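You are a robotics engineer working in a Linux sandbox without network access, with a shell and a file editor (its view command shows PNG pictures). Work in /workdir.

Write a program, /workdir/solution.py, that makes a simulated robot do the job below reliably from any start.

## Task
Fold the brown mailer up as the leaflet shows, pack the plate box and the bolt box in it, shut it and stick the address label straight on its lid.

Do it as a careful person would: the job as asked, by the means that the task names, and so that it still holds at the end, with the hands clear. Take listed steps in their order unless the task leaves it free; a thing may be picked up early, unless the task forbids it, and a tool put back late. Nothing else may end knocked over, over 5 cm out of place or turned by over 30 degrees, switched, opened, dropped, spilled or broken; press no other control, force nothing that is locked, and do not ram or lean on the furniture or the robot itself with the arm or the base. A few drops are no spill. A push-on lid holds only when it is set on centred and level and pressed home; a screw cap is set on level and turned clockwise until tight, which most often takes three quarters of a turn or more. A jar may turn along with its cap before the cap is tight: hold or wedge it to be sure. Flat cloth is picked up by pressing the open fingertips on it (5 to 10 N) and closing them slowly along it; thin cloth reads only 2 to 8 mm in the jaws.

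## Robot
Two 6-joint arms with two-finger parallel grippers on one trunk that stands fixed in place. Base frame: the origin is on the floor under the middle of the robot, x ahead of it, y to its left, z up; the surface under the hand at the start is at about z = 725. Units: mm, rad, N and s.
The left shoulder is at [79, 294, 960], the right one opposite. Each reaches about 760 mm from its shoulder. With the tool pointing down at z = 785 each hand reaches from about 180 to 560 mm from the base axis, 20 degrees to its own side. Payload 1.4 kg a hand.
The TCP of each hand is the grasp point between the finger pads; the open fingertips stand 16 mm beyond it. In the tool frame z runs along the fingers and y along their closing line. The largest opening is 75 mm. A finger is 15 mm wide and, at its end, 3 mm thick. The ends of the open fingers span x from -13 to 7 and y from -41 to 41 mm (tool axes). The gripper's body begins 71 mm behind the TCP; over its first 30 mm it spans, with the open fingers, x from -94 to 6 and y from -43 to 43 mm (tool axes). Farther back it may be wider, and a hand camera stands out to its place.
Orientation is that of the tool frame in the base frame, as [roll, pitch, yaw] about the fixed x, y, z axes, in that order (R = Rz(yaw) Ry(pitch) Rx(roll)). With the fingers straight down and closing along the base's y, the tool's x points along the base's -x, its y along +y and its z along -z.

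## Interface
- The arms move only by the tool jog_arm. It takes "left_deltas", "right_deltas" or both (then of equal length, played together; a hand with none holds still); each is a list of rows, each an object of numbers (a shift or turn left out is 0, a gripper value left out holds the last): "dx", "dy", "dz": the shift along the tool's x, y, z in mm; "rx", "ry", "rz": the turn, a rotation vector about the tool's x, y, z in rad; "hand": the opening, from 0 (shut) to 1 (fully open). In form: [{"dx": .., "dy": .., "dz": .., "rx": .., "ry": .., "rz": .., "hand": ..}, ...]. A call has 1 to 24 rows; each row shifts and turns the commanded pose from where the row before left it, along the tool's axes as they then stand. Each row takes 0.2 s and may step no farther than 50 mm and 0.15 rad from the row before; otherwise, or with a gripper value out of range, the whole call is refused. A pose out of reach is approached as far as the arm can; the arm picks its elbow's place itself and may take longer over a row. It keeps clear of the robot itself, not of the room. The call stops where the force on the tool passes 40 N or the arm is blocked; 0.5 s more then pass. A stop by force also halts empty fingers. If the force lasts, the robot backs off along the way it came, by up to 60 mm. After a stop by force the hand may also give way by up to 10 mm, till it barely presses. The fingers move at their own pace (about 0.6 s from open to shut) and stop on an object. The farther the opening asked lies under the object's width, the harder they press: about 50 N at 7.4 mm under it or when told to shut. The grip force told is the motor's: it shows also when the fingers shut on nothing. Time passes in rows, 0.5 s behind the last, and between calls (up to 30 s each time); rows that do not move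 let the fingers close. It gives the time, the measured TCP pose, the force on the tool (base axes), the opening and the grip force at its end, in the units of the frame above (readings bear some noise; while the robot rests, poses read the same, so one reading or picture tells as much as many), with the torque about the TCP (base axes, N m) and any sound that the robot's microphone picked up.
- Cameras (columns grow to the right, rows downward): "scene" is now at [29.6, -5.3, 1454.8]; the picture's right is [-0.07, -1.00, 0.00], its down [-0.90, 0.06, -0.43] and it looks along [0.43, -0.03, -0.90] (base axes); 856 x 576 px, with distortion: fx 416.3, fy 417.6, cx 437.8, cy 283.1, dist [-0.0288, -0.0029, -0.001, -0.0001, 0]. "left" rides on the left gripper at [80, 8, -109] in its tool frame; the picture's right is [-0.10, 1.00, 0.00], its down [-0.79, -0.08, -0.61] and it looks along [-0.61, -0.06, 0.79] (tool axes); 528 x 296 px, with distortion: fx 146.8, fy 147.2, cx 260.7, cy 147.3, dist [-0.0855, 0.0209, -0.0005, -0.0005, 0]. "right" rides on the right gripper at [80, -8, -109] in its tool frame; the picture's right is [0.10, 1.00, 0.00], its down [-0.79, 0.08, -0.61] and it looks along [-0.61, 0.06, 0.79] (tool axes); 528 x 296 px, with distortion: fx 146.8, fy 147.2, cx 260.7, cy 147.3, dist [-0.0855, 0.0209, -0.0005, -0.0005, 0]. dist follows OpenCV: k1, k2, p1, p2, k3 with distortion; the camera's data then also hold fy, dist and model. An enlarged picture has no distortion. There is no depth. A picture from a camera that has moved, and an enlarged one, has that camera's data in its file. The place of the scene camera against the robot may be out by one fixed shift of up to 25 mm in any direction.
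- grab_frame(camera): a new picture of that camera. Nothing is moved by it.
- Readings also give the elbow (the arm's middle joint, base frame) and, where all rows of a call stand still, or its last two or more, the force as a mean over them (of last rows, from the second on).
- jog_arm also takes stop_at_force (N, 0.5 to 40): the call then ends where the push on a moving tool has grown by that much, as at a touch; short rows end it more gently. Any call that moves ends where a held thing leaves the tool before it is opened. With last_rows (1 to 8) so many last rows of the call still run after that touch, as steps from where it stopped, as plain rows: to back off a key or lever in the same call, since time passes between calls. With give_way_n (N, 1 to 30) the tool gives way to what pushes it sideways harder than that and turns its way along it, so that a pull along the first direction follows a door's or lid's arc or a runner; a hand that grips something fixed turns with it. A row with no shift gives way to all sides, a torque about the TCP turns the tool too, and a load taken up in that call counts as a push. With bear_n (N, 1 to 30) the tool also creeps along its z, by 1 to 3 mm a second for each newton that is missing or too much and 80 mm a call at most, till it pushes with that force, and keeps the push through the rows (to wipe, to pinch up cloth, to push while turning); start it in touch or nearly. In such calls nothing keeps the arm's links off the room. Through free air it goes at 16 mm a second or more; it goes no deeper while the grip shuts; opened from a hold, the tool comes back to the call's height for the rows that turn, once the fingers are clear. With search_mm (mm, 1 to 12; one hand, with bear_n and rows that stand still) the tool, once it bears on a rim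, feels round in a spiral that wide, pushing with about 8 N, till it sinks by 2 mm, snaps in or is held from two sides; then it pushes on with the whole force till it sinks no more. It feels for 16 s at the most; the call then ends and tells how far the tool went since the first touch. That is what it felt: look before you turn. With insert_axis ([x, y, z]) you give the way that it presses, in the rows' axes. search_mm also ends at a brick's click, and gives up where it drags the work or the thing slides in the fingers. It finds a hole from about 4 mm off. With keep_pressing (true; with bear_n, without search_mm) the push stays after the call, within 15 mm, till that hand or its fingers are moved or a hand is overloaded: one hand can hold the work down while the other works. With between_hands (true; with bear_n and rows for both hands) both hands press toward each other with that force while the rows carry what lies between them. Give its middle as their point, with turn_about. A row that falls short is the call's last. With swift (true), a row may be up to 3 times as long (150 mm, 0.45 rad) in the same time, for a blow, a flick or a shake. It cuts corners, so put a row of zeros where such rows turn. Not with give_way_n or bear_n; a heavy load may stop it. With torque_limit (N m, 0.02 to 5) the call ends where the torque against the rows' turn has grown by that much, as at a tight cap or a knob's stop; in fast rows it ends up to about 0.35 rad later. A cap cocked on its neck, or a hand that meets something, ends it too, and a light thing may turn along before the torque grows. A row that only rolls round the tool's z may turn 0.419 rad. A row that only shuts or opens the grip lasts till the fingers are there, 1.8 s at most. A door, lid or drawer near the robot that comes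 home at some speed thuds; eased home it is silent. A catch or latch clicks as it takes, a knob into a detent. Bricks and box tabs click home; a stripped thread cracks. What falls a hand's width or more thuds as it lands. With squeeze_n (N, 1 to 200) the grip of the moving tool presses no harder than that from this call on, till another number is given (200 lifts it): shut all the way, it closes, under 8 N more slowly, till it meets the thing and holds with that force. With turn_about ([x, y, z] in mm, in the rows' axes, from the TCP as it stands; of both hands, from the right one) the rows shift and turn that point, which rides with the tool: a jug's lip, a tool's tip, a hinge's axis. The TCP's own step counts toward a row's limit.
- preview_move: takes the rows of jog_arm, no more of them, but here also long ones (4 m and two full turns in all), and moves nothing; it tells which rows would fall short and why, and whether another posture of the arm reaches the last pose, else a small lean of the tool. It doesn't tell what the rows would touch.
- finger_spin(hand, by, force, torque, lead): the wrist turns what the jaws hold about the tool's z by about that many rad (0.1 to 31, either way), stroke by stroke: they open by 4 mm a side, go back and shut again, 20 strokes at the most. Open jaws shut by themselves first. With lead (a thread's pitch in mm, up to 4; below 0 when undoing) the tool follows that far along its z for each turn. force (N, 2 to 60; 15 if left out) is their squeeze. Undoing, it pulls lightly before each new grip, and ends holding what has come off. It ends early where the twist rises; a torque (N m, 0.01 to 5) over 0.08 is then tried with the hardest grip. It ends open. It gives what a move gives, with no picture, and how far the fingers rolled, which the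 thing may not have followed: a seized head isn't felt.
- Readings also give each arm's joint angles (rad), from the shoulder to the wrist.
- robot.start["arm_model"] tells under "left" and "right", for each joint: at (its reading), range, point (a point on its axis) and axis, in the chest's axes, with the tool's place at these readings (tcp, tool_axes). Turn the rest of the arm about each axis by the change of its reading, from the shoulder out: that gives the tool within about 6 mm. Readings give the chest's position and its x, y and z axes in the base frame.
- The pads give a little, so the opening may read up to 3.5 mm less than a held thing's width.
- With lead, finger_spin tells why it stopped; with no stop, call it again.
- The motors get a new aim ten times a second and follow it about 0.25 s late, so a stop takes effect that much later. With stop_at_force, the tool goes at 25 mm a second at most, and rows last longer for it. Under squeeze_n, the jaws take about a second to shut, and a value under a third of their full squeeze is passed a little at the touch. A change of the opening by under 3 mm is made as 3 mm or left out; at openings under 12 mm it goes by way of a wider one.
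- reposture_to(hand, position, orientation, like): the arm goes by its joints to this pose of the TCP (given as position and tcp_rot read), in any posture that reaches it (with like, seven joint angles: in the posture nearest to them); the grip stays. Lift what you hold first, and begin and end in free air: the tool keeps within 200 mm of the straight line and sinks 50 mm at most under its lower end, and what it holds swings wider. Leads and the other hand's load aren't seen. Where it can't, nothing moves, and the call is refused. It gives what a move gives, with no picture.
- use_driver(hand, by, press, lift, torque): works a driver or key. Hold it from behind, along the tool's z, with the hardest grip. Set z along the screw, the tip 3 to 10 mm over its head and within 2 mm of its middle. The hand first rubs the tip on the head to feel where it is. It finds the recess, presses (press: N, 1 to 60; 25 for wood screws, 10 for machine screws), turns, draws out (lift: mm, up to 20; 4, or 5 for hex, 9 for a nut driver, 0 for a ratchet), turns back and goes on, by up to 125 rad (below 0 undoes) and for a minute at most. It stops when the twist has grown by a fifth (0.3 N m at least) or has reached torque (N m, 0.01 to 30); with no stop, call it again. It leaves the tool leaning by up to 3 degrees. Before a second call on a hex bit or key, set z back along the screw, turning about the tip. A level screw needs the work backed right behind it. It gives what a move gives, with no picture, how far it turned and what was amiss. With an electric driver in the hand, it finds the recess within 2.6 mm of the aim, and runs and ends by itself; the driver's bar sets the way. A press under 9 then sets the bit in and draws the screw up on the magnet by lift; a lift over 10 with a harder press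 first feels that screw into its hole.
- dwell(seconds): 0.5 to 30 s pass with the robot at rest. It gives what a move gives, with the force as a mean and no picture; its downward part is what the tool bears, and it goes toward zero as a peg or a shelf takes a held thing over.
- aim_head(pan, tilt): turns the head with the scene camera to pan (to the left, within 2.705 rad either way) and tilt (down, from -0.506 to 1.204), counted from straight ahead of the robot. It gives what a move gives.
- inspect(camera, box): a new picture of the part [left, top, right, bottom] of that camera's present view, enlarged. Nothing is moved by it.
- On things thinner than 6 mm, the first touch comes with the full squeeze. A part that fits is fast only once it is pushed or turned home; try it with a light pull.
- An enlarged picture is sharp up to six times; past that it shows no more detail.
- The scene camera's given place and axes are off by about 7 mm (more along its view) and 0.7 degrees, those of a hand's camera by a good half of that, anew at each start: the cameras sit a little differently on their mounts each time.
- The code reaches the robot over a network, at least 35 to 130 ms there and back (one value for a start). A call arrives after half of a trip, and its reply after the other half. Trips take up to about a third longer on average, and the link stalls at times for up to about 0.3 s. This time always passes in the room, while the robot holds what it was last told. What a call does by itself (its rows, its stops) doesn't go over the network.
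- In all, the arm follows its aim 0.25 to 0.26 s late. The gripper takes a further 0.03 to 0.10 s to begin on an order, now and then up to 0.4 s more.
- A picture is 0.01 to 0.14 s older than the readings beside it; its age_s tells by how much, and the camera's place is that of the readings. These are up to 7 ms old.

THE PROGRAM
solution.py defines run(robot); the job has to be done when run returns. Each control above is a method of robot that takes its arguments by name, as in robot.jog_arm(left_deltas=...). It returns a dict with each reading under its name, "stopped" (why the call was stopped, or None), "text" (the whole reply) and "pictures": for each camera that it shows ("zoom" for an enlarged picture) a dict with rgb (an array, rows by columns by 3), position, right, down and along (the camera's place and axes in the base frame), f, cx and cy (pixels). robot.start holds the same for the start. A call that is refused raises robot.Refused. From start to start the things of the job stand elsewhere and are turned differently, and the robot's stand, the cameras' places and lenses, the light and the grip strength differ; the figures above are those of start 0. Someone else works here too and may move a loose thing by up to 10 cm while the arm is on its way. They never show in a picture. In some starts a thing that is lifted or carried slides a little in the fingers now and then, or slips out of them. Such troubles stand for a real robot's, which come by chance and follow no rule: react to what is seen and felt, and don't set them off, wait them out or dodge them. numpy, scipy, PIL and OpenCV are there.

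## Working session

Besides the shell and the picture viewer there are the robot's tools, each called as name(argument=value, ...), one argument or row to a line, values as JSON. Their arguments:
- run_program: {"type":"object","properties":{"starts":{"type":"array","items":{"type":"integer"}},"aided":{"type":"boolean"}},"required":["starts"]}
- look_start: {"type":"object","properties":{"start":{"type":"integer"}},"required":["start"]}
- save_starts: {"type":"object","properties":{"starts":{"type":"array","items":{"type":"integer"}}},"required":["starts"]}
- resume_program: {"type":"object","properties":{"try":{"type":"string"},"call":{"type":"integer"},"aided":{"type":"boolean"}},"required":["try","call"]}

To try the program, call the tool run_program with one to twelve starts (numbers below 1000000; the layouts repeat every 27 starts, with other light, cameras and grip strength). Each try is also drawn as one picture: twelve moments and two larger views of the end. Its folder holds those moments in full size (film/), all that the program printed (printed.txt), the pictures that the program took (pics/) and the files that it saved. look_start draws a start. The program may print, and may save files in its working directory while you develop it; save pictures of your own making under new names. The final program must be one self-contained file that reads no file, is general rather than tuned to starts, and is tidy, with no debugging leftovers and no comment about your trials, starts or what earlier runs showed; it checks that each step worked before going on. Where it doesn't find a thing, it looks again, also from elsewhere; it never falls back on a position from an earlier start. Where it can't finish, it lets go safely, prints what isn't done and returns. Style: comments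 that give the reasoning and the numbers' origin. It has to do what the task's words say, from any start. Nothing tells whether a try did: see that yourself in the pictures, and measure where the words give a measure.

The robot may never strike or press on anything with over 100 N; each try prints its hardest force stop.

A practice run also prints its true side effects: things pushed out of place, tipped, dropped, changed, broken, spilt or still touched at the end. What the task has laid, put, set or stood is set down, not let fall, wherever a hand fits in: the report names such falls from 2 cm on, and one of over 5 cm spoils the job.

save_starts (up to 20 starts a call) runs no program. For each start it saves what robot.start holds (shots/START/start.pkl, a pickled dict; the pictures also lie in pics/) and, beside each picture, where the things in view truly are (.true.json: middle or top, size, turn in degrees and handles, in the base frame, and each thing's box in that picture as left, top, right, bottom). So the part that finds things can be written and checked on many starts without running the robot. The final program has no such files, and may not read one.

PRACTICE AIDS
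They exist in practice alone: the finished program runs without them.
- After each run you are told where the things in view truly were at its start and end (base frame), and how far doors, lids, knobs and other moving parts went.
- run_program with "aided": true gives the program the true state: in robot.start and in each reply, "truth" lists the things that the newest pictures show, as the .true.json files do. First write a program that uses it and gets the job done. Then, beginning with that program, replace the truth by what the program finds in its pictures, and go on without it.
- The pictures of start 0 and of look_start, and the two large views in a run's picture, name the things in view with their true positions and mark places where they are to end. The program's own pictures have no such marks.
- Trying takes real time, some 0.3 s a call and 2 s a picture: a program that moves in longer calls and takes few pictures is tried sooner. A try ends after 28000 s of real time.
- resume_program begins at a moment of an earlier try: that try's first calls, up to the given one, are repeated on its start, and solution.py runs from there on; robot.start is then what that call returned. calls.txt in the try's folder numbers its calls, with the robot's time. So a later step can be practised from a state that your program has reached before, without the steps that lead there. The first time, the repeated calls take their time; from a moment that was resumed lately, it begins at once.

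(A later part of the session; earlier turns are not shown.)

```bash
cd /workdir; cat src/r_label.py; cat devlayer.py | head -150
```

```text
    # ------------------------------------------------------------ labelling

    def label_grips(self):
        """The right hand's best grips on the label where it lies."""
        feeder, options = Frame(self.blocks["label"].centre, self.blocks["label"].yaw), []
        tree = cKDTree(np.vstack([cloud for name, cloud in self.things.items() if name != "label"]))
        # Leaning farther towards their slanted edge, the fingers would stand on the lid before the label lies.
        for corner, lean, flip in itertools.product((1, -1), range(-15, 46, 15), (0, 180)):
            lean = -lean if flip else lean
            grip = LabelGrip(corner, lean, flip)
            aims = [a.placed(feeder) for a in (*grip.hooking(), *grip.peeling())]
            room = min(100 * self.reach("right", aims), self.clearance("right", aims, tree).min() + 16)
            # A corner from which the label has twice failed to come is given up.
            options.append((min(room, 15) - 0.05 * abs(lean - 20 * corner) - 3 * self.tried.count(corner), grip))
        options.sort(key=lambda option: -option[0])
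        self.note("label grips", *[f"{s:.0f}:{g.corner}/{g.lean}/{g.flip}" for s, g in options[:6]])
        return [grip for score, grip in options if score > options[0][0] - 5]

    def take_label(self, grip):
        rig, hand, block = self.rig, "right", self.blocks["label"]
        feeder = Frame(block.centre, block.yaw)
        hover, *hook = grip.hooking()
        self.travel(hand, hover.placed(feeder))
        mend = rig.settle(hand, hover.placed(feeder))
        view = self.view(hand)
        seen, matched, _ = fit_block(view, "label", block, (8, 8, 2, 0, 0, 4))
        self.note(f"hover {(seen.centre - block.centre) * 10} {seen.yaw - block.yaw:.1f} share {matched:.2f}")
        self.seen_block(view, seen)
        if matched < 0.7:
            raise Blocked("the label has been moved")
        feeder = Frame(seen.centre, seen.yaw)
        self.tried.append(grip.corner)
        rig.go({hand: [mend(a.placed(feeder)) for a in hook]}, step=5)
        self.trace("hooked", hand)
        rig.go({hand: [mend(grip.pinching(PEEL, w).placed(feeder)) for w in np.r_[np.linspace(hover.opening, 0, 8), 0, 0]]}, squeeze_n=200)
        self.trace("pinched", hand)
        for aim in grip.peeling():
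            rig.go({hand: mend(aim.placed(feeder))}, step=4)
            # A label that holds on keeps the soft arm back. It peels at 25 mm or less; at 60 the feeder would slide.
            self.note(f"peel lag {feeder.local(rig.tip(hand, aim.at)) - aim.point}")
            if np.linalg.norm(rig.tip(hand, aim.at) - feeder(aim.point)) > 36:
                rig.go({hand: [mend(grip.pinching(PEEL, w).placed(feeder)) for w in (0, 20, 20)]}, step=6)
                raise Blocked("the label does not peel")
        self.trace("peeled", hand)
        del self.things["label"]
        self.take_up(hand, grip.held(), grip.laying()[4].placed(feeder).moved(0, 20), grip)

    def dab(self, points, force, meanwhile=lambda: None):
        """Presses on each of the points (mailer frame) with a shut fingertip of the left hand. It draws
        towards the front as it does so: a push the other way lets the tuck jump out."""
        rig, tree, push = self.rig, self.obstacles(card=False), self.mailer.R @ vec(0, -2.5, -force)

        def room(aims):
            # The robot keeps the commanded poses apart, too.
            pressed = Aim(*rig.arms["left"].command(aims[0].moved(0, force=push)), 0, at=np.zeros(3))
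            aims = [aim.moved(up * UP) for aim in aims for up in (0, 50)] + [pressed]
            return min(100 * self.reach("left", aims), 30, self.clearance("left", aims, tree).min() + 10) - 30 * aims[0].R[2, 2]
        aims = max(([Aim(p, R, 0, at=fingertip(R, UP, -2)).placed(self.mailer) for p in points] for R in ATTITUDES if R[2, 2] < -0.85), key=room)
        self.note(f"dab room {room(aims):.0f} {aims[0].R[:, 2] * 10}")
        self.approach("left", aims[0].moved(35 * UP).placed(self.mailer.inverse()))
        mend = rig.settle("left", aims[0].moved(15 * UP))
        for aim in map(mend, aims):
            rig.go({"left": [aim.moved(12 * UP), aim, aim.moved(0, force=-6 * UP)] + [aim.moved(0, force=push)] * 3}, step=10)
            meanwhile()
            self.let_go("left", 12)
        self.let_go("left", 25)

    def overlook(self, block):
        """Puts the left hand's camera over the block's face, so tilted that it sees that just past the fingers."""
        rig, slants = self.rig, block.R[:, 2] @ ATTITUDES
        aims = [Aim(block(x, 15, 190), R, 0, at=rig.mounts["left"]) for x in (0, -25)
                for R in ATTITUDES[(np.abs(slants[:, :2] - (0.2, 0)) < (0.06, 0.5)).all(1) & (slants[:, 2] < 0)]]
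        room = np.minimum(self.clearance("left", aims, self.obstacles()), 100 * rig.margin("left", *stack(aims)))
        # The lens is sharpest in its middle.
        best = np.argmax(np.minimum(room, 25) - [20 * abs(block.R[:, 2] @ aim.R[:, 1]) for aim in aims])
        self.note(f"overlook {len(aims)} room {room[best]:.0f} slant {block.R[:, 2] @ aims[best].R * 10}")
        self.travel("left", aims[best])

    def lay_label(self, grip):
        rig, hand, hover = self.rig, "right", grip.laying()[0]
        self.approach(hand, hover.moved(LABEL_SPOT + 15 * UP))
        spot = Frame(self.mailer(LABEL_SPOT), self.mailer.yaw)
        mend = rig.settle(hand, hover.placed(spot))
        # The label sticks at the first touch, so it is set straight in the air, by its far part. It sags
        # there, which looks like a turn unless it is seen along the way that it will unbend.
        strip = Block(spot(0, 22, 30), spot.R @ turn(vec(-np.radians(SLOPE) / 2, 0, 0)), SIZES["label"] - vec(0, 44, 0))
        self.overlook(strip)
        for _ in range(4):
            rig.wait(0.5)
            view = self.view("left")
            fit_card([view], Card(self.mailer, self.angles), {"camera": (4, 1)}, (10, 8, 5, 4, 3))
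            seen, _, whole = fit_block(view, "label on card", strip, (15, 15, 12, 15, 5, 8), (24, 20, 12, 8, 5, 3, 2, 2))
            shift, spin = (seen(0, -22, 0) - strip(0, -22, 0)) * (1 - UP), np.degrees(seen.R[:, 0] @ strip.R[:, 1])
            self.note(f"rests {shift @ spot.R * 10} {spin:.1f} z {seen.centre[2] - spot.origin[2]:.0f} share {whole:.2f}")
            self.seen_block(view, seen)
            self.trace("rests", hand)
            if whole < 0.25 and not self.sight(["label"]) and not self.contains(self.blocks["label"]):
                self.unload()
                raise Blocked("the label is not in the hand")
            if whole < 0.25 or abs(spin) < 1.2 and np.linalg.norm(shift) < 8:
                break
            spot = Frame(spot.origin - shift, spot.yaw - spin)
            mend = rig.settle(hand, hover.placed(spot))
        aims = [mend(aim.placed(spot)) for aim in grip.laying() + [grip.pinching(SLOPE, 20)]]
        self.unload()
        rig.go({hand: aims[1:5]}, step=4)
        self.holding = hand
        self.trace("laid", hand)

        def withdraw():
            self.trace("pinned", hand)
            rig.go({hand: [aims[-1]] * 3})
            self.trace("open", hand)
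            rig.go({hand: [aims[-1].moved(a.point - aims[4].point) for a in aims[5:-1]]}, step=5)
            self.holding = None
            self.trace("away", hand)
        # The glue holds on to the finger too, so the other hand pins the label to the lid meanwhile.
        self.dab([LABEL_SPOT + vec(10 * grip.corner, 18, 0)], 11, withdraw)

    def stick_label(self):
        # After a stop the label may still be in the hand.
        if not self.carried:
            grips = self.label_grips()
            grip = grips[self.arrange(*[grip.work for grip in grips])]
            self.note("grip", grip.corner, grip.lean, grip.flip)
            # Sliding the shut box can make its lid jump.
            self.press_lid()
            self.take_label(grip)
        self.lay_label(self.carried.manner)

    def labelled(self):
        if self.carried:
            return False
        self.survey(["label"])
        return self.contains(self.blocks["label"])

# ================= development layer =================
import os, sys, json, pickle, time
sys.path.insert(0, '/workdir')
import dev
from dev import log
np.set_printoptions(precision=0, suppress=True, linewidth=200)
Job.dry = 'DRY' in os.environ
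TRUTH = {}
SHORT = {'front wall': 'front', 'back wall': 'back', 'outer wall': 'outer', 'wall top': 'top', 'inner wall': 'inner', 'lid wing': 'wing', 'tuck flap': 'tuck'}
def pname(n):
    n = n.replace('brown mailer ', '')
    for a, b in SHORT.items(): n = n.replace(a, b)
    return n
def sname(n): return pname(n).replace('left ', 'L').replace('right ', 'R').replace('front ear', 'fe').replace('back ear', 'be')
class Counted:
    def __init__(s, robot): s._r = robot; s.n = 0; s.start = robot.start; s.Refused = robot.Refused; s.take(robot.start)
    def take(s, r):
        for t in r.get('truth') or []: TRUTH[t['name']] = t
        if r.get('truth'): LAST[0] = r['truth']
        if 'zoom' in (r.get('pictures') or {}): PICS[0] = r['pictures']['zoom']
    def __getattr__(s, k):
        f = getattr(s._r, k)
        def g(*a, **kw):
            r = f(*a, **kw); s.n += 1; s.take(r); return r
        return g
VERB = [0]; SEEN = {}
def vlog(*a):
    with open('verbose.txt', 'a') as f: print(re.sub(r' +', ' ', ' '.join(map(str, a)).replace('. ', ' ').replace('.]', ']').replace('[ ', '[')), file=f)
def log(*a): dev.log(*a); vlog(*a)
def moved():
    out = [f"{sname(n)}={t['now']:.0f}" for n, t in sorted(TRUTH.items()) if 'now' in t and abs(t['now'] - SEEN.get(n, 0)) > 1.5 and not SEEN.update({n: t['now']})]
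    t = TRUTH.get('brown mailer')
    if t:
        v = np.r_[t['centre'], 2 * t['yaw']]
        if np.abs(v - SEEN.get('m', 0)).max() > 2.5: SEEN['m'] = v; out.append(f"M{np.array(t['centre'])}{t['yaw']:.0f}")
    return '| ' + ' '.join(out) if out else ''
_jog = Rig.call
def jog(s, control, **kw):
    _jog(s, control, **kw); r = s.reading
    if control != 'jog_arm' and 'click' not in r['text']: return
    extra = [l for l in r['text'].split('\n') if l and not l.startswith(('left_', 'right_', 'chest', 'time', 'head', 'left joints', 'right joints'))]
    extra = [e for e in extra if not e.startswith('stops so far')]
    if extra: log(f"{r['time_s']:.0f}s", *[e[:200] for e in extra])
    if r.get('stopped') and 'held thing' not in r['stopped']:
        vlog('   STOP', *[f"{h[0]} F{s.force(h)} T{np.array(r[h + '_wrist_torque']) * 10} q{np.degrees(r[h + '_joint angles'])} m{s.margin(h, *s.pose(h)):.2f}" for h in HANDS], str({k: v for k, v in kw.items() if 'deltas' not in k}))
Rig.call = jog
_go = Rig.go
def go(s, paths, **kw):
    ln = sys._getframe(1); ln = ln.f_back if ln.f_code.co_name in ('play', 'touch', 'press') else ln
    where = f"{ln.f_code.co_name}:{ln.f_lineno}"
    if Job.dry:
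        for h, path in paths.items():
            path = path if isinstance(path, list) else [path]
            m = s.margin(h, *stack(path)).min()
            cm = [s.arms[h].command(a) for a in path]
            mc = s.margin(h, np.array([c[0] for c in cm]), np.array([c[1] for c in cm])).min()
            g = min(gap(arm_balls(s.arms[h], *c, a.opening or 0), arm_balls(s.arms[OTHER[h]], *s.commanded[OTHER[h]], s.opening(OTHER[h]))) for a, c in zip(path, cm)) if h == list(paths)[0] else 99
            if min(m, mc) < 0.08 or g < 15: log('WARN', where, h, f'margin {m:.2f} cmd {mc:.2f} gap {g:.0f}')
    if Job.dry and JOB.mailer is not None and ln.f_code.co_name != 'travel':
        for h, path in paths.items():
            if h == JOB.holding: continue
            path = path if isinstance(path, list) else [path]
            for a in path:
                c, r = s.balls(h, a, a.opening if a.opening is not None else s.opening(h)); far = np.linalg.norm(c - a.point, axis=1) > 50
                for n, cloud in JOB.things.items():
                    d = (cKDTree(cloud).query(c)[0] - r).min()
                    if d < 10: log('NEAR', where, h, n, f'{d:.0f}', JOB.mailer.local(a.point))
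                for n in PANELS:
                    d = (cKDTree(JOB.mailer(card_points(JOB.angles, [n]))).query(c[far])[0] - r[far]).min()
                    if d < 6: log('NEAR', where, h, n, f'{d:.0f}', JOB.mailer.local(a.point))
    _go(s, paths, **kw)
    if not Job.dry and JOB.mailer is not None:
        vlog(f"{s.reading['time_s']:.0f}s {where}", *[f"{h[0]} e{JOB.mailer.R.T @ (s.tip(h, s.aims[h].at) - s.aims[h].point)} F{JOB.mailer.R.T @ s.force(h)} w{s.opening(h):.0f}/{s.reading[h + '_gripper_force']:.0f}" + (f" lag{s.commanded[h][0] - s.read(h)[0]}{np.degrees(rotvec(s.commanded[h][1] @ s.read(h)[1].T))} q{np.degrees(s.reading[h + '_joint angles'])}" if VERB[0] > 1 else '') for h in HANDS if h in paths or h == JOB.holding], moved())
Rig.go = go
def note(s, *t): log('  ', *t)
Job.note = note
STRIP = []; DEC = [0]; ONLY = ['']
def addstrip(rgb, tag):
    im = cv2.resize(np.ascontiguousarray(rgb[:, :, ::-1]), (480, 323), interpolation=cv2.INTER_AREA)
    im = (255 * (im / 255.) ** 0.7).astype('uint8'); cv2.putText(im, f'{len(STRIP)} {tag}', (5, 22), 0, 0.7, (0, 255, 255), 2); STRIP.append(im)
    k = (len(STRIP) - 1) // 12 * 12; L = STRIP[k:]; L = L + [im * 0] * (-len(L) % 4)
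    cv2.imwrite(f'strip{k // 12}.jpg', np.vstack([np.hstack(L[i:i + 4]) for i in range(0, len(L), 4)]))
def snap(s, tag='', at=(0, 0, 50), half=120, cam='scene', box=None):
    if s.dry: return
    if cam == 'scene':
        if not hasattr(s, '_scene'): s._scene = s.robot.grab_frame(camera='scene')['pictures']['scene']
        u, v = dev.project(s._scene, s.mailer(*at))[0]; hv = half * 576 / 856
        u = np.clip(u, half, 856 - half); v = np.clip(v, hv, 575 - hv); box = [u - half, v - hv, u + half, v + hv]
    r = s.robot.inspect(camera=cam, box=[int(b) for b in box]) if box is not None else s.robot.grab_frame(camera=cam)
    addstrip(r['pictures']['zoom' if box is not None else cam]['rgb'], tag); tr = r.get('truth') or []
    log(f"SNAP {len(STRIP) - 1} {s.rig.reading['time_s']:.0f}s {tag}:", *sorted(f"{sname(t['name'])}={t['now']:.{DEC[0]}f}" for t in tr if 'now' in t and abs(t['now']) > 1.5 and re.search(ONLY[0], t['name'])),
        *[f"| {t['centre']} yaw {t['yaw']:.0f} tilt {t['tilt']}" for t in tr if t['name'] == 'brown mailer'],
        *[f"| {t['name'][:5]} {Frame(TRUTH['brown mailer']['centre'], TRUTH['brown mailer']['yaw']).local(t['centre'])} {wrap(2 * (t['yaw'] - TRUTH['brown mailer']['yaw'])) / 2:.1f} t{t.get('tilt')}" for t in tr if t['name'] in WATCH])
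WATCH = []
Job.snap = snap
def block(centre, yaw, size):
    g = np.meshgrid(*[np.linspace(-a / 2, a / 2, int(a / 12) + 2) for a in size])
    return Frame(centre, yaw)(np.stack(g, -1).reshape(-1, 3))
def true_look(s, fresh=True):
    if s.dry and s.mailer is not None: return
    if fresh and not s.dry: s.robot.grab_frame(camera='scene')
    t = TRUTH['brown mailer']; s.mailer = Frame([*t['centre'][:2], 725.], t['yaw'])
    for k in ('plate box', 'bolt box'):
        if k in TRUTH: t = TRUTH[k]; s.things[k] = block(t['centre'], t['yaw'], t['size'])
    if 'address label' in TRUTH and 'feeder' not in s.things:
        t = TRUTH['address label']; f = Frame([*t['centre'][:2], 762], t['yaw'])
        s.things['feeder'] = np.vstack([block(f(0, 46, 0), f.yaw, (120, 118, 75)), block(f(0, 0, 38), f.yaw, (90, 75, 1))])
    for n, t in TRUTH.items():
        if 'now' in t: s.angles[pname(n)] = t['now']
def shift(job, hand, spot, goal, n=8):
    a = job.mailer
    job.slide(hand, spot, [Frame(a.origin + (goal.origin - a.origin) * t, a.yaw + wrap(goal.yaw - a.yaw) * t) for t in np.linspace(0, 1, n)[1:]])
def begin(robot, state=None):
    global JOB
    robot = Counted(robot); robot.start = dict(robot.start)
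    if 'arm_model' not in robot.start: robot.start['arm_model'] = pickle.load(open('/workdir/shots/0/start.pkl', 'rb'))['arm_model']
    if 'scene' not in robot.start.get('pictures', {}) or 'left' not in robot.start['pictures']: robot.start['pictures'] = pickle.load(open('/workdir/shots/0/start.pkl', 'rb'))['pictures']
    JOB = job = Job(robot); job.base_calls = 0; job.gauge = None
    if state:
        d = pickle.load(open(state, 'rb'))
        job.rig.commanded = d['cmd']; job.rig.aims = {h: Aim(*a) for h, a in d['aims'].items()}; job.mailer = Frame(*d['mailer']); job.angles = d['angles']; job.things = d['things']; job.blocks = {k: Block(*v) for k, v in d.get('blocks', {}).items()}; job.base_calls = d['n']; job.holding = d.get('holding'); job.edge = d.get('edge', 0); job.tried = d.get("tried", []); job.locked = d.get('locked', {h for h in HANDS if job.bent(f'{h} outer', f'{h} top', f'{h} inner') > 250})
        for h, e in d.get('errors', {}).items(): job.rig.arms[h].errors = e
        job.scene_error = d.get('scene_error', job.scene_error); job.scene = d.get('scene', job.scene); job.rig.mounts = d.get('mounts', job.rig.mounts); job.gauge = d.get('gauge')
        for k, v in d['truth'].items(): TRUTH.setdefault(k, v)
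        if Job.dry: robot._r.set(d['cmd'], d['open'])
    return job
def mark(job, name, quiet=False):
    n = job.base_calls + job.robot.n
    pickle.dump(dict(cmd=job.rig.commanded, aims={h: (a.point, a.R, a.opening, a.force, a.at) for h, a in job.rig.aims.items()}, mailer=(job.mailer.origin, job.mailer.yaw),
                     angles=job.angles, things=job.things, blocks={k: (b.centre, b.R, b.size) for k, b in job.blocks.items()}, n=n, holding=job.holding, edge=job.edge, tried=job.tried, locked=job.locked, errors={h: job.rig.arms[h].errors for h in HANDS}, scene_error=job.scene_error, scene=job.scene, mounts=job.rig.mounts, gauge=job.gauge, truth=TRUTH, open={h: job.rig.opening(h) for h in HANDS}), open(f'{name}_{n}.pkl', 'wb'))
    open('marks.txt', 'a').write(f'{name} {n}\n')
def overlay(job, view, card, tag=''):
    im = np.ascontiguousarray(view.rgb.astype('uint8')); k = 960 / im.shape[1]; im = cv2.resize(im, None, fx=k, fy=k, interpolation=cv2.INTER_CUBIC)
    keep, points, pixels, normals, on = card.rim(view)
    for p, o in zip(pixels, on): cv2.circle(im, tuple(np.round(((p + .5) * k - .5) * 8).astype(int)), 12, (0, 0, 255) if o else (255, 0, 0), -1, cv2.LINE_AA, 3)
    addstrip(im, tag)
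LOOKS = [0]
def shown(job, view, card, doubts):
    T = {pname(t['name']): t['now'] for t in LAST[0] if 'now' in t}
    if SHOW[0] > 1 or (SHOW[0] and doubts): overlay(job, view, card, job.what)
    log('      true/seen', *[f"{sname(n)}={T[n]:.0f}/{card.angles[n]:.0f}{'!' if abs(T[n] - card.angles[n]) > 9 else ''}" for n in sorted(T) if abs(T[n] - job.told.get(n, 0)) > 2.5 or abs(T[n] - card.angles[n]) > 9],
        *[f"| err {card.frame.origin[:2] - t['centre'][:2]} {wrap(card.frame.yaw - t['yaw']):.1f}" for t in LAST[0] if t['name'] == 'brown mailer'])
    job.told = {**job.told, **T}; LOOKS[0] += 1
    pickle.dump(dict(png=cv2.imencode('.png', PICS[0]['rgb'])[1], pic={k: v for k, v in PICS[0].items() if k != 'rgb'}, balls=view.balls, error=job.scene_error, mailer=(job.mailer.origin, job.mailer.yaw),
                     prior=job.angles, doubts=doubts, truth=T, what=job.what, place=[(t['centre'], t['yaw']) for t in LAST[0] if t['name'] == 'brown mailer']), open(f'look{LOOKS[0]:02d}.pkl', 'wb'))
Job.told = {}; Job.what = ''; PICS = [None]
def begun(job, what, count):
    job.what = re.sub('^the | is not| does not', '', what)[:22]
    log(f"== {job.rig.reading['time_s']:.0f}s {job.what}{' RETRY' * bool(count)}")
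```

```bash
cd /workdir; sed -n 1283,1370p runs/143_start190/verbose.txt | cut -c1-200
```

```text
 arranged [454 13] -74 worth [ -7 -63 24 24 -16 5 21 20 20 9 22 -3 24 -104 -222]
== 2186s tuck folded
 travel left attempt 0 lack 0 ends [-209 -10] [-7 -73]
2191s travel:1594 l e[-3 -1 1] F[-3 -5 -3] w50/0 r e[1 -2 -1] F[-1 1 14] w2/55 
2192s fold_tuck:2449 l e[-5 -2 -5] F[1 2 1] w50/0 r e[0 -2 -1] F[1 1 14] w2/55 
2194s fold_tuck:2450 l e[-4 -1 -4] F[0 1 -1] w2/55 r e[0 -2 -1] F[-0 0 14] w2/56 | tuck=-3
2198s fold_tuck:2452 l e[-6 6 5] F[-3 -1 5] w2/54 r e[-1 -4 -1] F[0 2 14] w2/55 | back=85 lid=-37 tuck=119
2208s fold_tuck:2455 l e[-4 3 2] F[-3 2 2] w2/56 r e[0 -2 -1] F[0 -2 15] w2/55 | back=91 lid=3 tuck=73
2215s fold_tuck:2457 l e[0 -0 0] F[1 1 -1] w50/0 r e[0 -2 -1] F[0 0 14] w2/55 | lid=-4 tuck=70
 travel left attempt 16 lack 0 ends [ -6 -175] [-209 -10]
2220s travel:1594 l e[-3 -1 -4] F[-1 2 1] w50/0 r e[0 -2 -1] F[0 -0 15] w2/56 
 look share 0.82 moved [0 -0] -0.4
 true/seen lid=-4/-2 | err [-1 1] 0.2
== 2220s lid shut
 travel left attempt 0 lack 0 ends [-209 -10] [ -9 -118]
2225s travel:1594 l e[-2 -2 -0] F[-3 -4 -1] w41/0 r e[0 -2 -1] F[0 -0 13] w2/55 
2229s fold_lid:2464 l e[-3 10 -9] F[2 2 4] w38/1 r e[0 -3 -2] F[1 0 15] w2/55 | lid=-2 tuck=135
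2232s release:2188 r e[0 -1 -0] F[1 -0 -1] w26/0 | tuck=137
2234s let_go:1659 r e[1 -2 -3] F[1 -1 -1] w26/0 
 travel right attempt 0 lack 0 ends [ 2 -196] [-132 -10]
2238s travel:1594 r e[1 1 1] F[1 1 0] w26/0 
2240s track:1904 l e[-4 0 -15] F[1 3 4] w38/2 | lid=17 tuck=139
2241s track:1904 l e[-9 0 -17] F[-0 2 4] w37/2 | lid=24 M[446 14 726]-75
2242s track:1904 l e[-11 2 -13] F[-0 1 4] w37/2 | lid=31 M[442 14 726]-75
2243s track:1904 l e[-11 2 -7] F[-1 3 2] w38/3 | Lwing=88 lid=44 Rwing=88
2245s track:1904 l e[-10 -2 -7] F[-0 -1 5] w38/3 | lid=65
2248s fold_lid:2470 l e[-15 -8 -18] F[-1 -0 2] w62/0 | front=89 lid=82 tuck=97
2249s track:1904 l e[-13 -5 -6] F[-2 -1 9] w62/0 
2250s track:1904 l e[-10 -3 1] F[-3 -3 9] w62/0 
2251s fold_lid:2473 l e[-12 -5 2] F[-5 -2 21] w62/0 
2261s let_go:1659 l e[-4 -1 -5] F[-1 -1 -2] w62/0 
 travel left attempt 0 lack 0 ends [-91 -299] [-209 -10]
2265s travel:1594 l e[-2 2 -3] F[1 -1 -1] w62/0 
 look share 0.65 moved [-5 -15] 0.1
 true/seen Lwing=89/85 Rwing=89/86 | err [-4 0] 0.3
== 2265s lid stay shut
 dab room 60 [ 0 0 -10]
 travel left attempt 0 lack 0 ends [-209 -10] [ 0 -127]
2270s travel:1594 l e[-3 -2 3] F[-1 -1 -0] w0/43 
 approach 0.69
2272s settle:536 l e[1 -2 5] F[1 1 0] w0/42 
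2272s settle:536 l e[-1 -3 5] F[-2 -0 1] w0/43 
2273s settle:536 l e[-2 -3 5] F[-2 -1 1] w0/42 
2274s settle:536 l e[-2 -3 6] F[2 1 2] w0/42 
2277s dab:2544 l e[-2 -6 17] F[-1 2 18] w0/42 
2278s let_go:1659 l e[-2 -4 9] F[-2 -0 3] w0/42 
2280s let_go:1659 l e[-2 -4 -5] F[-1 -1 -0] w0/42 
 travel left attempt 0 lack 0 ends [ 3 -126] [-209 -10]
2284s travel:1594 l e[0 0 -3] F[1 0 0] w0/42 
 look share 0.66 moved [-0 -1] 0.0
 true/seen | err [-5 0] 0.3
== 2284s lid stay shut RETRY
 dab room 60 [ 0 0 -10]
 travel left attempt 0 lack 0 ends [-209 -10] [ 0 -102]
2289s travel:1594 l e[-5 -2 -1] F[-0 1 -0] w0/42 
 approach 0.57
 search 0.69 [439 16 725] -75
2291s settle:536 l e[1 -1 3] F[-1 -0 -0] w0/42 
2291s settle:536 l e[-1 -1 4] F[-4 -2 1] w0/43 
2292s settle:536 l e[-1 -1 5] F[-1 -0 2] w0/42 
2293s settle:536 l e[-1 -2 6] F[-3 -1 1] w0/42 
2296s dab:2544 l e[-0 -6 17] F[0 1 18] w0/43 
2297s let_go:1659 l e[-2 -2 9] F[-2 -1 2] w0/42 
2299s let_go:1659 l e[-3 -2 -2] F[-1 0 -1] w0/42 
 travel left attempt 0 lack 0 ends [ 4 -98] [-209 -10]
2303s travel:1594 l e[-3 -1 -3] F[0 2 0] w0/42 
 look share 0.65 moved [-0 1] -0.0
 true/seen | err [-4 0] 0.3
== 2303s lid stay shut RETRY
 dab room 60 [ 0 0 -10]
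 travel left attempt 0 lack 0 ends [-209 -10] [ 0 -102]
2308s travel:1594 l e[1 -3 3] F[-4 -3 1] w0/42 
 approach 0.56
 search 0.68 [439 16 725] -75
2310s settle:536 l e[1 -1 4] F[1 1 0] w0/43 
2310s settle:536 l e[1 -3 5] F[-1 -1 1] w0/42 
2311s settle:536 l e[1 -3 6] F[-1 -1 1] w0/43 
2312s settle:536 l e[1 -4 7] F[-1 -1 1] w0/42 
2315s dab:2544 l e[2 -8 18] F[-2 -0 18] w0/42 
2317s let_go:1659 l e[1 -5 11] F[-2 -1 2] w0/42 
2318s let_go:1659 l e[-2 -4 -1] F[1 0 -0] w0/43 
 travel left attempt 0 lack 0 ends [ 4 -99] [-209 -10]
2322s travel:1594 l e[-0 -1 -3] F[1 2 1] w0/42 
 look share 0.70 moved [-0 2] -0.0
 true/seen | err [-3 1] 0.3
== 2322s label on the lid
 label grips 14:-1/-15/0 14:-1/-15/180 14:1/15/180 14:1/15/0 14:-1/0/0 14:-1/0/180
 arranged [439 14] -75 worth [-51 -82 23 14 -61 -6 -2 19 18 -36 7 -19 14 -74 -258]
```

```bash
cd /workdir; for d in runs/13[5-9]_start* runs/143_start*; do [ -f $d/verbose.txt ] || continue; echo -n "$d: "; awk '/== .*tuck folded/{f=1} /== .*label on/{f=0} f' $d/verbose.txt | grep -oE "\| .*|== .*s lid stay shut.*" | grep -oE "(lid|tuck)=-?[0-9]+( |$)|RETRY|stay" | tr -d '\n' | cut -c1-230; echo; done
```

```text
runs/135_start46: 
runs/136_start46: 
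runs/137_start54: lid=-40 tuck=121lid=0 tuck=76lid=-7 tuck=72lid=0 tuck=131lid=16 tuck=134lid=27 lid=34 tuck=131 lid=48 lid=70 tuck=128lid=84 tuck=95lid=90 tuck=90tuck=89lid=91

runs/137_start57: 
runs/137_start58: tuck=-5lid=-40 tuck=121lid=2 tuck=73lid=-6lid=-3 tuck=134lid=16 tuck=137lid=25 lid=34 lid=47 lid=68lid=84 tuck=95lid=89 tuck=90lid=91 tuck=89

runs/137_start64: lid=-39 tuck=120lid=2 tuck=73lid=-6 tuck=71lid=-1 tuck=134lid=16 tuck=136lid=28 lid=30 lid=42 lid=69lid=83 tuck=96lid=89 tuck=91lid=91 tuck=89

runs/137_start65: 
runs/137_start66: lid=-37 tuck=118lid=4 tuck=72lid=-4 tuck=70lid=4 tuck=126lid=22lid=31lid=42 tuck=122lid=54lid=70 tuck=119lid=87 tuck=93lid=91 tuck=89

runs/137_start69: lid=-37 tuck=119lid=3 tuck=73lid=-4 tuck=70lid=2 tuck=132lid=16lid=27lid=38 lid=51lid=70 tuck=128lid=84 tuck=95lid=88 tuck=91lid=91 tuck=89

runs/137_start70: lid=-39 tuck=120lid=2 tuck=74lid=-6 tuck=71lid=4 tuck=123lid=26lid=32lid=43 lid=55 tuck=121lid=73 tuck=118lid=87 tuck=93lid=91 tuck=89

runs/137_start71: lid=-42 tuck=123lid=-1 tuck=77lid=-9 tuck=73lid=-6 tuck=133lid=18 tuck=135lid=28 lid=37 tuck=133 lid=50lid=71 lid=85 tuck=95lid=89 tuck=90lid=91 tuck=88

runs/137_start72: lid=-42 tuck=123lid=-0 tuck=77lid=-9 tuck=73lid=-3 tuck=134lid=17 tuck=135lid=28 lid=36 tuck=133 lid=49 lid=68lid=84 tuck=95lid=89 tuck=91lid=91 tuck=89

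runs/137_start76: lid=-40 tuck=120lid=2 tuck=73lid=-6 tuck=71lid=-0 tuck=130lid=17 tuck=133lid=28 lid=36 tuck=132 lid=47 lid=69 tuck=129lid=83 tuck=96lid=88 tuck=92lid=90 tuck=90

runs/137_start78: lid=-40 tuck=122lid=-1 tuck=77lid=-9 tuck=72lid=-6 tuck=135lid=16lid=26 lid=36lid=47 lid=67lid=81 tuck=97lid=88 tuck=92lid=91 tuck=89

runs/138_start109: lid=-38 tuck=120lid=2 tuck=74lid=-6 tuck=71lid=-2 tuck=133lid=16 tuck=138lid=23 tuck=140 lid=30 lid=44 lid=64 tuck=142lid=78 tuck=99lid=85 tuck=94lid=89 tuck=91lid=91 tuck=89

runs/138_start110: lid=-38 tuck=119lid=2 tuck=73lid=-5 tuck=71lid=-2 tuck=133lid=16lid=27 lid=35 lid=49 lid=70 tuck=130lid=84 tuck=95lid=89 tuck=91lid=91 tuck=89

runs/138_start111: lid=-40 tuck=121lid=0 tuck=76lid=-8 tuck=72lid=-2 tuck=133lid=16 tuck=135lid=26 lid=36 tuck=133 lid=48 lid=70lid=84 tuck=95lid=88 tuck=91lid=91 tuck=89

runs/138_start113: lid=-38 tuck=120lid=2 tuck=73lid=-5 tuck=71lid=-2 tuck=134lid=14 tuck=137lid=24 lid=31 lid=45 lid=70 tuck=135lid=84 tuck=95lid=90 tuck=90

runs/138_start115: lid=-39 tuck=121lid=1 tuck=74lid=-6 tuck=72lid=-3 tuck=135lid=15lid=26 lid=36 lid=48lid=68 lid=83 tuck=96lid=88 tuck=92lid=91 tuck=89

runs/138_start117: 
runs/138_start119: lid=-37 tuck=119lid=3 tuck=73lid=-4 tuck=70lid=-1 tuck=133lid=17 tuck=139lid=23 lid=31 tuck=140lid=44 lid=66 tuck=142lid=81 tuck=97lid=87 tuck=93lid=91 tuck=89

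runs/138_start121: lid=-36 tuck=118lid=3 tuck=72lid=-4 tuck=70lid=9 tuck=123lid=26 tuck=120lid=36lid=46 tuck=115lid=59 tuck=113lid=73 tuck=110lid=87 tuck=93lid=90 tuck=89

runs/138_start122: lid=-40 tuck=121lid=0 tuck=75lid=-8 tuck=71lid=-2 tuck=133lid=15 tuck=135lid=27 lid=37 lid=49 tuck=133lid=69 tuck=130lid=84 tuck=95lid=88 tuck=91lid=91 tuck=89

runs/138_start127: lid=-38 tuck=120 lid=2 tuck=74lid=-6 tuck=71lid=2 tuck=125lid=25 tuck=123lid=34 tuck=127lid=41 lid=54lid=72 tuck=122lid=87 tuck=92lid=91 tuck=89

runs/138_start128: tuck=-3lid=-37 tuck=118lid=3 tuck=72lid=-4 tuck=70lid=-1 tuck=132lid=18 tuck=135lid=26 lid=35 lid=48 lid=68 tuck=132lid=84 tuck=95lid=90 tuck=90

runs/138_start131: lid=-38 tuck=119lid=2 tuck=73lid=-6 tuck=71lid=-3 tuck=133lid=16 tuck=139lid=24 lid=31 lid=44 lid=62 tuck=142lid=81 tuck=97lid=86 tuck=94lid=90 tuck=90

runs/139_start139: lid=-39 tuck=120lid=1 tuck=74lid=-7 tuck=71lid=-3 tuck=135lid=14 tuck=137lid=25 lid=31 tuck=136 lid=46 lid=69lid=83 tuck=96lid=88 tuck=92lid=90 tuck=90

runs/139_start141: lid=-36 tuck=118lid=3 tuck=72lid=-4 tuck=70lid=3 tuck=128lid=18lid=31lid=43 lid=54lid=70 tuck=125lid=86 tuck=93lid=91 tuck=89

runs/139_start143: lid=-37 tuck=119lid=3 tuck=72lid=-4 tuck=70lid=0 tuck=133lid=17 tuck=135lid=-10 tuck=121 lid=-1 tuck=80 

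runs/139_start144: lid=-42 tuck=122lid=-1 tuck=76lid=-9 tuck=72lid=-4 tuck=132tuck=134lid=16 tuck=136lid=27 lid=37 tuck=135lid=50 lid=69 tuck=133lid=83 tuck=96lid=89 tuck=90lid=91 tuck=89

runs/139_start148: tuck=-4lid=-38 tuck=119lid=2 tuck=73lid=-5 tuck=70lid=-3 tuck=136lid=15lid=23 lid=32 lid=46 lid=67lid=80 tuck=98lid=86 tuck=93lid=88 tuck=91lid=91 tuck=89

runs/139_start156: tuck=-3lid=-37 tuck=119lid=4 tuck=72lid=-4 tuck=70lid=-1 tuck=137lid=15 tuck=139lid=23 lid=30 lid=44 lid=61lid=78 tuck=100lid=84 tuck=95lid=90 tuck=90

runs/139_start160: tuck=-5lid=-37 tuck=118lid=3 tuck=73lid=-2 tuck=71tuck=135lid=17 tuck=138lid=25 lid=31 lid=45 lid=68 tuck=136lid=84 tuck=95lid=90 tuck=90

runs/139_start161: lid=-36 tuck=118lid=4 tuck=71lid=-4 tuck=69lid=2 tuck=131lid=17 tuck=135lid=26 lid=35 tuck=133 lid=46 lid=68lid=80 tuck=98lid=86 tuck=93lid=89 tuck=91lid=91 tuck=89

runs/143_start139: lid=-37 tuck=120lid=4 tuck=72lid=-4 tuck=70lid=-1 tuck=136tuck=138lid=15 tuck=140lid=23 lid=31 lid=44 lid=64lid=79 tuck=99lid=86 tuck=93lid=90 tuck=90

runs/143_start166: lid=-38 tuck=120lid=2 tuck=73lid=-6 tuck=71lid=-2 tuck=131lid=15lid=27lid=38 lid=50 lid=70 tuck=127lid=85 tuck=94lid=90 tuck=90tuck=88

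runs/143_start168: lid=-34 tuck=117lid=4 tuck=71lid=-3 tuck=69lid=6 tuck=120lid=24lid=38 lid=49 tuck=117lid=60 tuck=115lid=76 tuck=109lid=90 tuck=89

runs/143_start186: lid=-40 tuck=122lid=-0 tuck=76lid=-8 tuck=72lid=-5 tuck=133lid=14 tuck=135lid=24 lid=35lid=48 lid=70 tuck=131lid=83 tuck=96lid=87 tuck=92lid=91 tuck=89

runs/143_start187: lid=-36 tuck=118lid=5 tuck=70lid=-2lid=6 tuck=112lid=28 tuck=120lid=36 lid=47lid=57 tuck=117lid=75 tuck=111lid=91 tuck=89

runs/143_start188: lid=-42 tuck=123lid=-1 tuck=77lid=-10 tuck=72lid=-5 tuck=135lid=14lid=27 lid=37 tuck=133 lid=49lid=71 tuck=130lid=83 tuck=96lid=88 tuck=91lid=91 tuck=89

runs/143_start189: lid=2 tuck=-3lid=-39 tuck=120lid=1 tuck=75lid=-7 tuck=71lid=-2 tuck=130lid=16 tuck=132lid=27 lid=37 tuck=130lid=50 lid=71 tuck=129lid=84 tuck=95lid=88 tuck=91lid=91 tuck=89

runs/143_start190: tuck=-3lid=-37 tuck=119lid=3 tuck=73lid=-4 tuck=70lid=-2 tuck=135tuck=137lid=17 tuck=139lid=24 lid=31 lid=44 lid=65lid=82 tuck=97staystayRETRYstayRETRY

runs/143_start191: lid=-38 tuck=120lid=2 tuck=74lid=-6 tuck=71lid=1 tuck=131lid=16lid=29lid=38 lid=51lid=72 tuck=127lid=85 tuck=94lid=90 tuck=90

runs/143_start213: lid=-40 tuck=121lid=0 tuck=75lid=-8 tuck=72lid=-4 tuck=134lid=15 tuck=137lid=26 lid=35lid=46 lid=67 tuck=135lid=84 tuck=95lid=90 tuck=90

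runs/143_start65: 
runs/143_start78: lid=-39 tuck=121 lid=1 tuck=75lid=-7 tuck=72lid=-4 tuck=136lid=15 tuck=138lid=25 lid=32 lid=45 lid=65lid=81 tuck=97lid=88 tuck=92lid=91 tuck=89
```

```bash
cd /workdir; grep -n "SIZES =" -A3 src/*.py; cat src/p_pack.py
```

```text
src/e_things.py:6:SIZES = {"plate box": (125, 46, 20), "bolt box": (95, 50, 19), "label": (90, 75, 0)}
src/e_things.py-7-# The label lies on top of its feeder: the feeder's size, and how far its middle is behind the label's.
src/e_things.py-8-FEEDER, FEEDER_BEHIND = (120, 118, 75), 46
src/e_things.py-9-

    # ------------------------------------------------------------ packing

    def remember(self, name, block):
        """Notes where a thing is. What lies in or on the mailer is in nothing's way."""
        self.blocks[name] = block
        self.things.pop(name, None)
        if not self.contains(block):
            self.things[name] = block.points()
            if name == "label":
                self.things["feeder"] = Block(block(0, FEEDER_BEHIND, -FEEDER[2] / 2), block.R, FEEDER).points()

    def contains(self, block):
        return (np.abs(self.mailer.local(block.centre)[:2]) < (100, 60)).all()

    def sight(self, names, camera="scene"):
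        """Looks for the named things. Gives those that the camera does not show."""
        missing, card = [], Card(self.mailer, self.angles)
        view = self.view(camera, hidden_by=card) if names else None
        for name in names:
            block = locate_thing(view, name, self.table + FEEDER[2] * (name == "label"))
            if block is None:
                missing.append(name)
                continue
            if self.contains(block):
                # There it lies on the mailer's floor or lid, and so elsewhere on the same line of sight.
                z = self.table + (LABEL_SPOT[2] if name == "label" else CARD + block.size[2] / 2)
                block = Block(view.on_level(view.project(block.centre), z)[0], block.R, block.size)
            if camera == "scene":
                block = fit_block(self.view(camera, block.points(), card), name, block, (5, 5, 0, 0, 0, 3), (6, 4, 3, 2, 2))[0]
            if name not in self.blocks or np.linalg.norm(block.centre - self.blocks[name].centre) > 4:
                self.note(f"sight {name} {camera} {block.centre} {block.yaw:.1f} local {self.mailer.local(block.centre)} {wrap(2 * (block.yaw - self.mailer.yaw)) / 2:.1f}")
            self.remember(name, block)
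        return missing

    def survey(self, names):
        """Finds the named things, moving the arms out of the camera's way as need be."""
        for aside in (400, 120, 560):
            for hand in {"right" if name == "label" else "left" for name in names} - {self.holding}:
                self.travel(hand, self.home(hand, aside))
            names = self.sight(names)
            if not names:
                return
        for name in names:
            if name not in self.blocks or not self.peep(name):
                raise GiveUp(f"the {name} is not to be seen")

    def peep(self, name):
        """Looks with a hand's camera round where a thing was last seen; the standing lid may hide it."""
        hand = "right" if name == "label" else "left"
        if hand == self.holding:
            self.release()
        tree, upright = self.obstacles(), ATTITUDES[ATTITUDES[:, 2, 2] < -0.85]
        for shift in ((0, 0), (60, 0), (-60, 0), (0, 80), (0, -80)):
            aims = [Aim(self.blocks[name].centre + vec(*shift, height), R, OPEN) for R in upright for height in (90, 140)]
            room = np.minimum(self.clearance(hand, aims, tree), 200 * self.rig.margin(hand, *stack(aims)))
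            if room.max() > 15:
                self.travel(hand, aims[np.argmax(np.minimum(room, 30) - [30 * aim.R[2, 2] for aim in aims])])
                self.rig.wait(0.5)
                if not self.sight([name], hand):
                    return True
        return False

    def shove(self, name, shifts):
        """Draws a box along by a fingertip on its top, by the first of the `shifts` for which the arm has room."""
        block, cloud = self.blocks[name], self.things.pop(name, None)
        tree, top, best = self.obstacles(), block(0, 0, block.size[2] / 2), (-np.inf,)
        fingers = [Aim(top, R, 0, at=fingertip(R, UP, -2)) for R in ATTITUDES[ATTITUDES[:, 2, 2] < -0.6]]
        for shift in shifts:
            steps = np.linspace(0, 1, int(np.linalg.norm(shift) / 25) + 2)[:, None] * shift
            stages = [[aim.moved(step) for aim in fingers] for step in (45 * UP, *steps, shift + 30 * UP)]
            room = np.min([np.minimum(100 * self.rig.margin("left", *stack(aims)), self.clearance("left", aims, tree) + 8) for aims in stages], 0)
            choice = np.argmax(np.minimum(room, 20) - [15 * aim.R[2, 2] for aim in fingers])
            best = max(best, (room[choice], [fingers[choice].moved(step) for step in steps]), key=lambda option: option[0])
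            if best[0] > 12:
                break
        aims = best[1]
        self.note(f"shove {name} {aims[-1].point - top} room {best[0]:.0f}")
        if cloud is not None:
            self.things[name] = cloud
        self.travel("left", aims[0].moved(45 * UP))
        self.draw({"left": aims})
        self.remember(name, Block(block.centre + aims[-1].point - top, block.R, block.size))

    def fetch(self, name):
        """Draws a box that cannot be gripped where it lies to a free place, about 400 mm from the arm's foot."""
        cloud, centre = self.things.pop(name), self.blocks[name].centre
        tree, self.things[name] = self.obstacles(), cloud

        def worth(shift):
            free = [min(tree.query(cloud[::3] + part * shift)[0].min(), 60) for part in (0.1, 0.3, 0.5, 0.7, 1)]
            off = abs(np.linalg.norm((centre + shift - self.rig.arms["left"].foot)[:2]) - 400)
            return 10 * min(*free, 15) + 2 * free[-1] - off - 5 * max(self.edge + 15 - cloud[:, 0].min() - shift[0], 0)
        shifts = [length * vec(cos(a), sin(a), 0) for length in (50, 90, 130) for a in range(0, 360, 20)]
        self.shove(name, sorted(shifts, key=worth, reverse=True)[:5])
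        self.park()
        self.review()

    def choose_grip(self, name):
        """The left hand's grip (an aim in the box's own axes) and the box's turn in the mailer that leave
        most room, and the room that the grip has on the table."""
        block, best, cloud = self.blocks[name], (-np.inf,), self.things.pop(name)
        tree, way = self.obstacles(), lowering(name)
        for lean, end, along in itertools.product(range(-40, 41, 10), (0, 180), (-20, -10, 0, 10, 20)):
            grip = box_grip(name, lean, end, along)
            picks = [grip.placed(block).moved(up * UP) for up in (0, 60)]
            room = min(self.clearance("left", picks, tree, table=False).min(), 100 * self.reach("left", picks))
            for flip in (0, 180):
                puts = [grip.placed(Block(place.centre, place.R @ yawed(flip), place.size)).moved(0, block.size[1] + 4) for place in way]
                rooms = room, self.room("left", puts, LID), 4 * self.room("left", puts, PANELS) + 20
                score = sum(min(r, 25) + 4 * min(r - 10, 0) for r in rooms) - 0.2 * abs(along) - 0.15 * abs(lean)
                best = max(best, (score, grip, yawed(flip), room), key=lambda option: option[0])
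        self.note("grip", name, f"score {best[0]:.0f} room {best[3]:.0f}", best[1].point, best[1].R[:, 2] * 10)
        self.things[name] = cloud
        return best[1:]

    def take_up(self, hand, held, origin, manner):
        self.carried = Carried(hand, held, origin, manner)
        self.rig.arms[hand].load = np.array([(*p, 5) for p in held.points(20)])

    def unload(self):
        self.rig.arms[self.carried.hand].load, self.carried = np.zeros((0, 4)), None

    def put_back(self):
        hand, _, origin, _ = self.carried
        self.travel(hand, origin.moved(30 * UP, 0))
        self.rig.go({hand: origin.moved(0, 0)}, step=8)
        self.unload()
        self.rig.open(hand, origin.opening)
        self.let_go(hand, 50)

    def pick(self, name):
        """Makes room for the box in the mailer's place, then grips and lifts it."""
        rig, fetched, way = self.rig, 0, lowering(name)
        for _ in range(6):
            self.arrange(*[{"left": [box_grip(name, lean, end, 0).placed(place) for place in way[::2]]} for lean in (-20, 0, 20) for end in (0, 180)])
            self.release()
            self.look()
            self.survey([name])
            if self.contains(self.blocks[name]):
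                raise Blocked(f"the {name} is in the mailer")
            block, (grip, flip, room) = self.blocks[name], self.choose_grip(name)
            if room < 8 - 4 * fetched:
                self.fetch(name)
                fetched += 1
                continue
            self.travel("left", grip.placed(block).moved(50 * UP))
            mend = rig.settle("left", grip.placed(block).moved(50 * UP))
            view = self.view("left")
            seen, matched, _ = fit_block(view, name, block, (8, 8, 0, 0, 0, 4))
            self.note(f"hover {(seen.centre - block.centre) * 10} {seen.yaw - block.yaw:.1f} share {matched:.2f}")
            self.seen_block(view, seen)
            # Otherwise it has been moved since the scene camera saw it.
            if matched > 0.7:
                break
            self.park()
        else:
            raise Blocked(f"the {name} cannot be gripped")
        origin = mend(grip.placed(seen))
        rig.go({"left": [origin.moved(20 * UP), origin]}, step=10)
        rig.go({"left": [origin.moved(0, 0)] * 6}, squeeze_n=20)
        self.trace("gripped", "left")
        p, R = rig.pose("left")
        self.take_up("left", Block((seen.centre - p) @ R * (1, 0, 1), grip.R.T, seen.size), origin, flip)
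        self.check_grip()
        del self.things[name]
        rig.go({"left": origin.moved(30 * UP, 0)}, step=10)

    def check_grip(self):
        # The pads give, so the opening reads up to 3.5 mm less than the box's width (task sheet).
        if abs(self.rig.opening("left") - self.carried.held.size[1] + 1) > 5:
            self.unload()
            raise Blocked("the box is not between the fingers")

    def putting(self, name, held):
        """The aims that lower the carried box into the mailer, if it lies in the hand as `held`."""
        return [Aim(place.centre, place.R @ self.carried.manner @ held.R.T, 0, at=held.centre) for place in lowering(name)]

    def put_in(self, name):
        rig, held = self.rig, self.carried.held
        self.check_grip()
        self.approach("left", self.putting(name, held)[0].moved(15 * UP))
        self.check_grip()
        # It may have slid and turned between the fingers.
        p, R = rig.pose("left")
        view = self.view("left")
        seen, matched, _ = fit_block(view, name, Block(p + R @ held.centre, R @ held.R, held.size), (12, 1, 4, 1, 6, 1), (20, 12, 8, 5, 3, 2, 2))
        self.note(f"held {held.centre * 10} {(seen.centre - p) @ R * 10} {np.degrees(rotvec(held.R.T @ R.T @ seen.R))} share {matched:.2f}")
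        self.seen_block(view, seen)
        if matched > 0.7:
            held = Block((held.centre + ((seen.centre - p) @ R - held.centre) * 0.8) * (1, 0, 1), R.T @ seen.R, held.size)
        aims = [aim.placed(self.mailer) for aim in self.putting(name, held)]
        mend = rig.settle("left", aims[1])
        rig.go({"left": [mend(aim) for aim in aims[2:]]}, step=5)
        self.check_grip()
        self.trace(f"down {self.mailer.local(rig.tip('left', held.centre))}", "left")
        self.unload()
        self.remember(name, Block(aims[-1].point, aims[-1].R @ held.R, held.size))
        rig.open("left", held.size[1] + 6)
        last = rig.aims["left"]
        rig.go({"left": [last.moved(25 * last.R @ held.R[:, 2]), mend(aims[0]).moved(0, last.opening)]}, step=10)

    def pack(self, name):
        if self.carried:
            self.check_grip()
            # After a stop it is still in the hand. The mailer may have been moved to where that has no room.
            aims = [aim.placed(self.mailer) for aim in self.putting(name, self.carried.held)]
            if min(100 * self.reach("left", aims), self.clearance("left", aims, self.obstacles(card=False)).min() + 10) < 5:
                self.put_back()
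        elif self.contains(self.blocks[name]):
            self.hold_wall("right")
            self.shove(name, [(self.mailer(lowering(name)[-1].centre * (1, 1.2, 0)) - self.blocks[name].centre) * (1 - UP)])
            return
        if not self.carried:
            self.pick(name)
        self.put_in(name)

    def stowed(self, name):
        """Whether the box is seen to lie in the mailer, clear of where wings, tuck and second box have to go."""
        if self.carried:
            return False
        if self.sight([name]) and name not in self.things:
            # It was let go inside, where a hand or the front wall may hide it. But it may have missed the mailer.
            self.release()
            self.survey([name])
            self.park()
            self.review()
        points = self.mailer.local(self.blocks[name].points())
        return np.abs(points[:, 0]).max() < 94 and points[:, 1].max() < 66 and points[:, 1].min() > (5 if name == "plate box" else -54)

    def seen_block(self, view, block):
        pass
```

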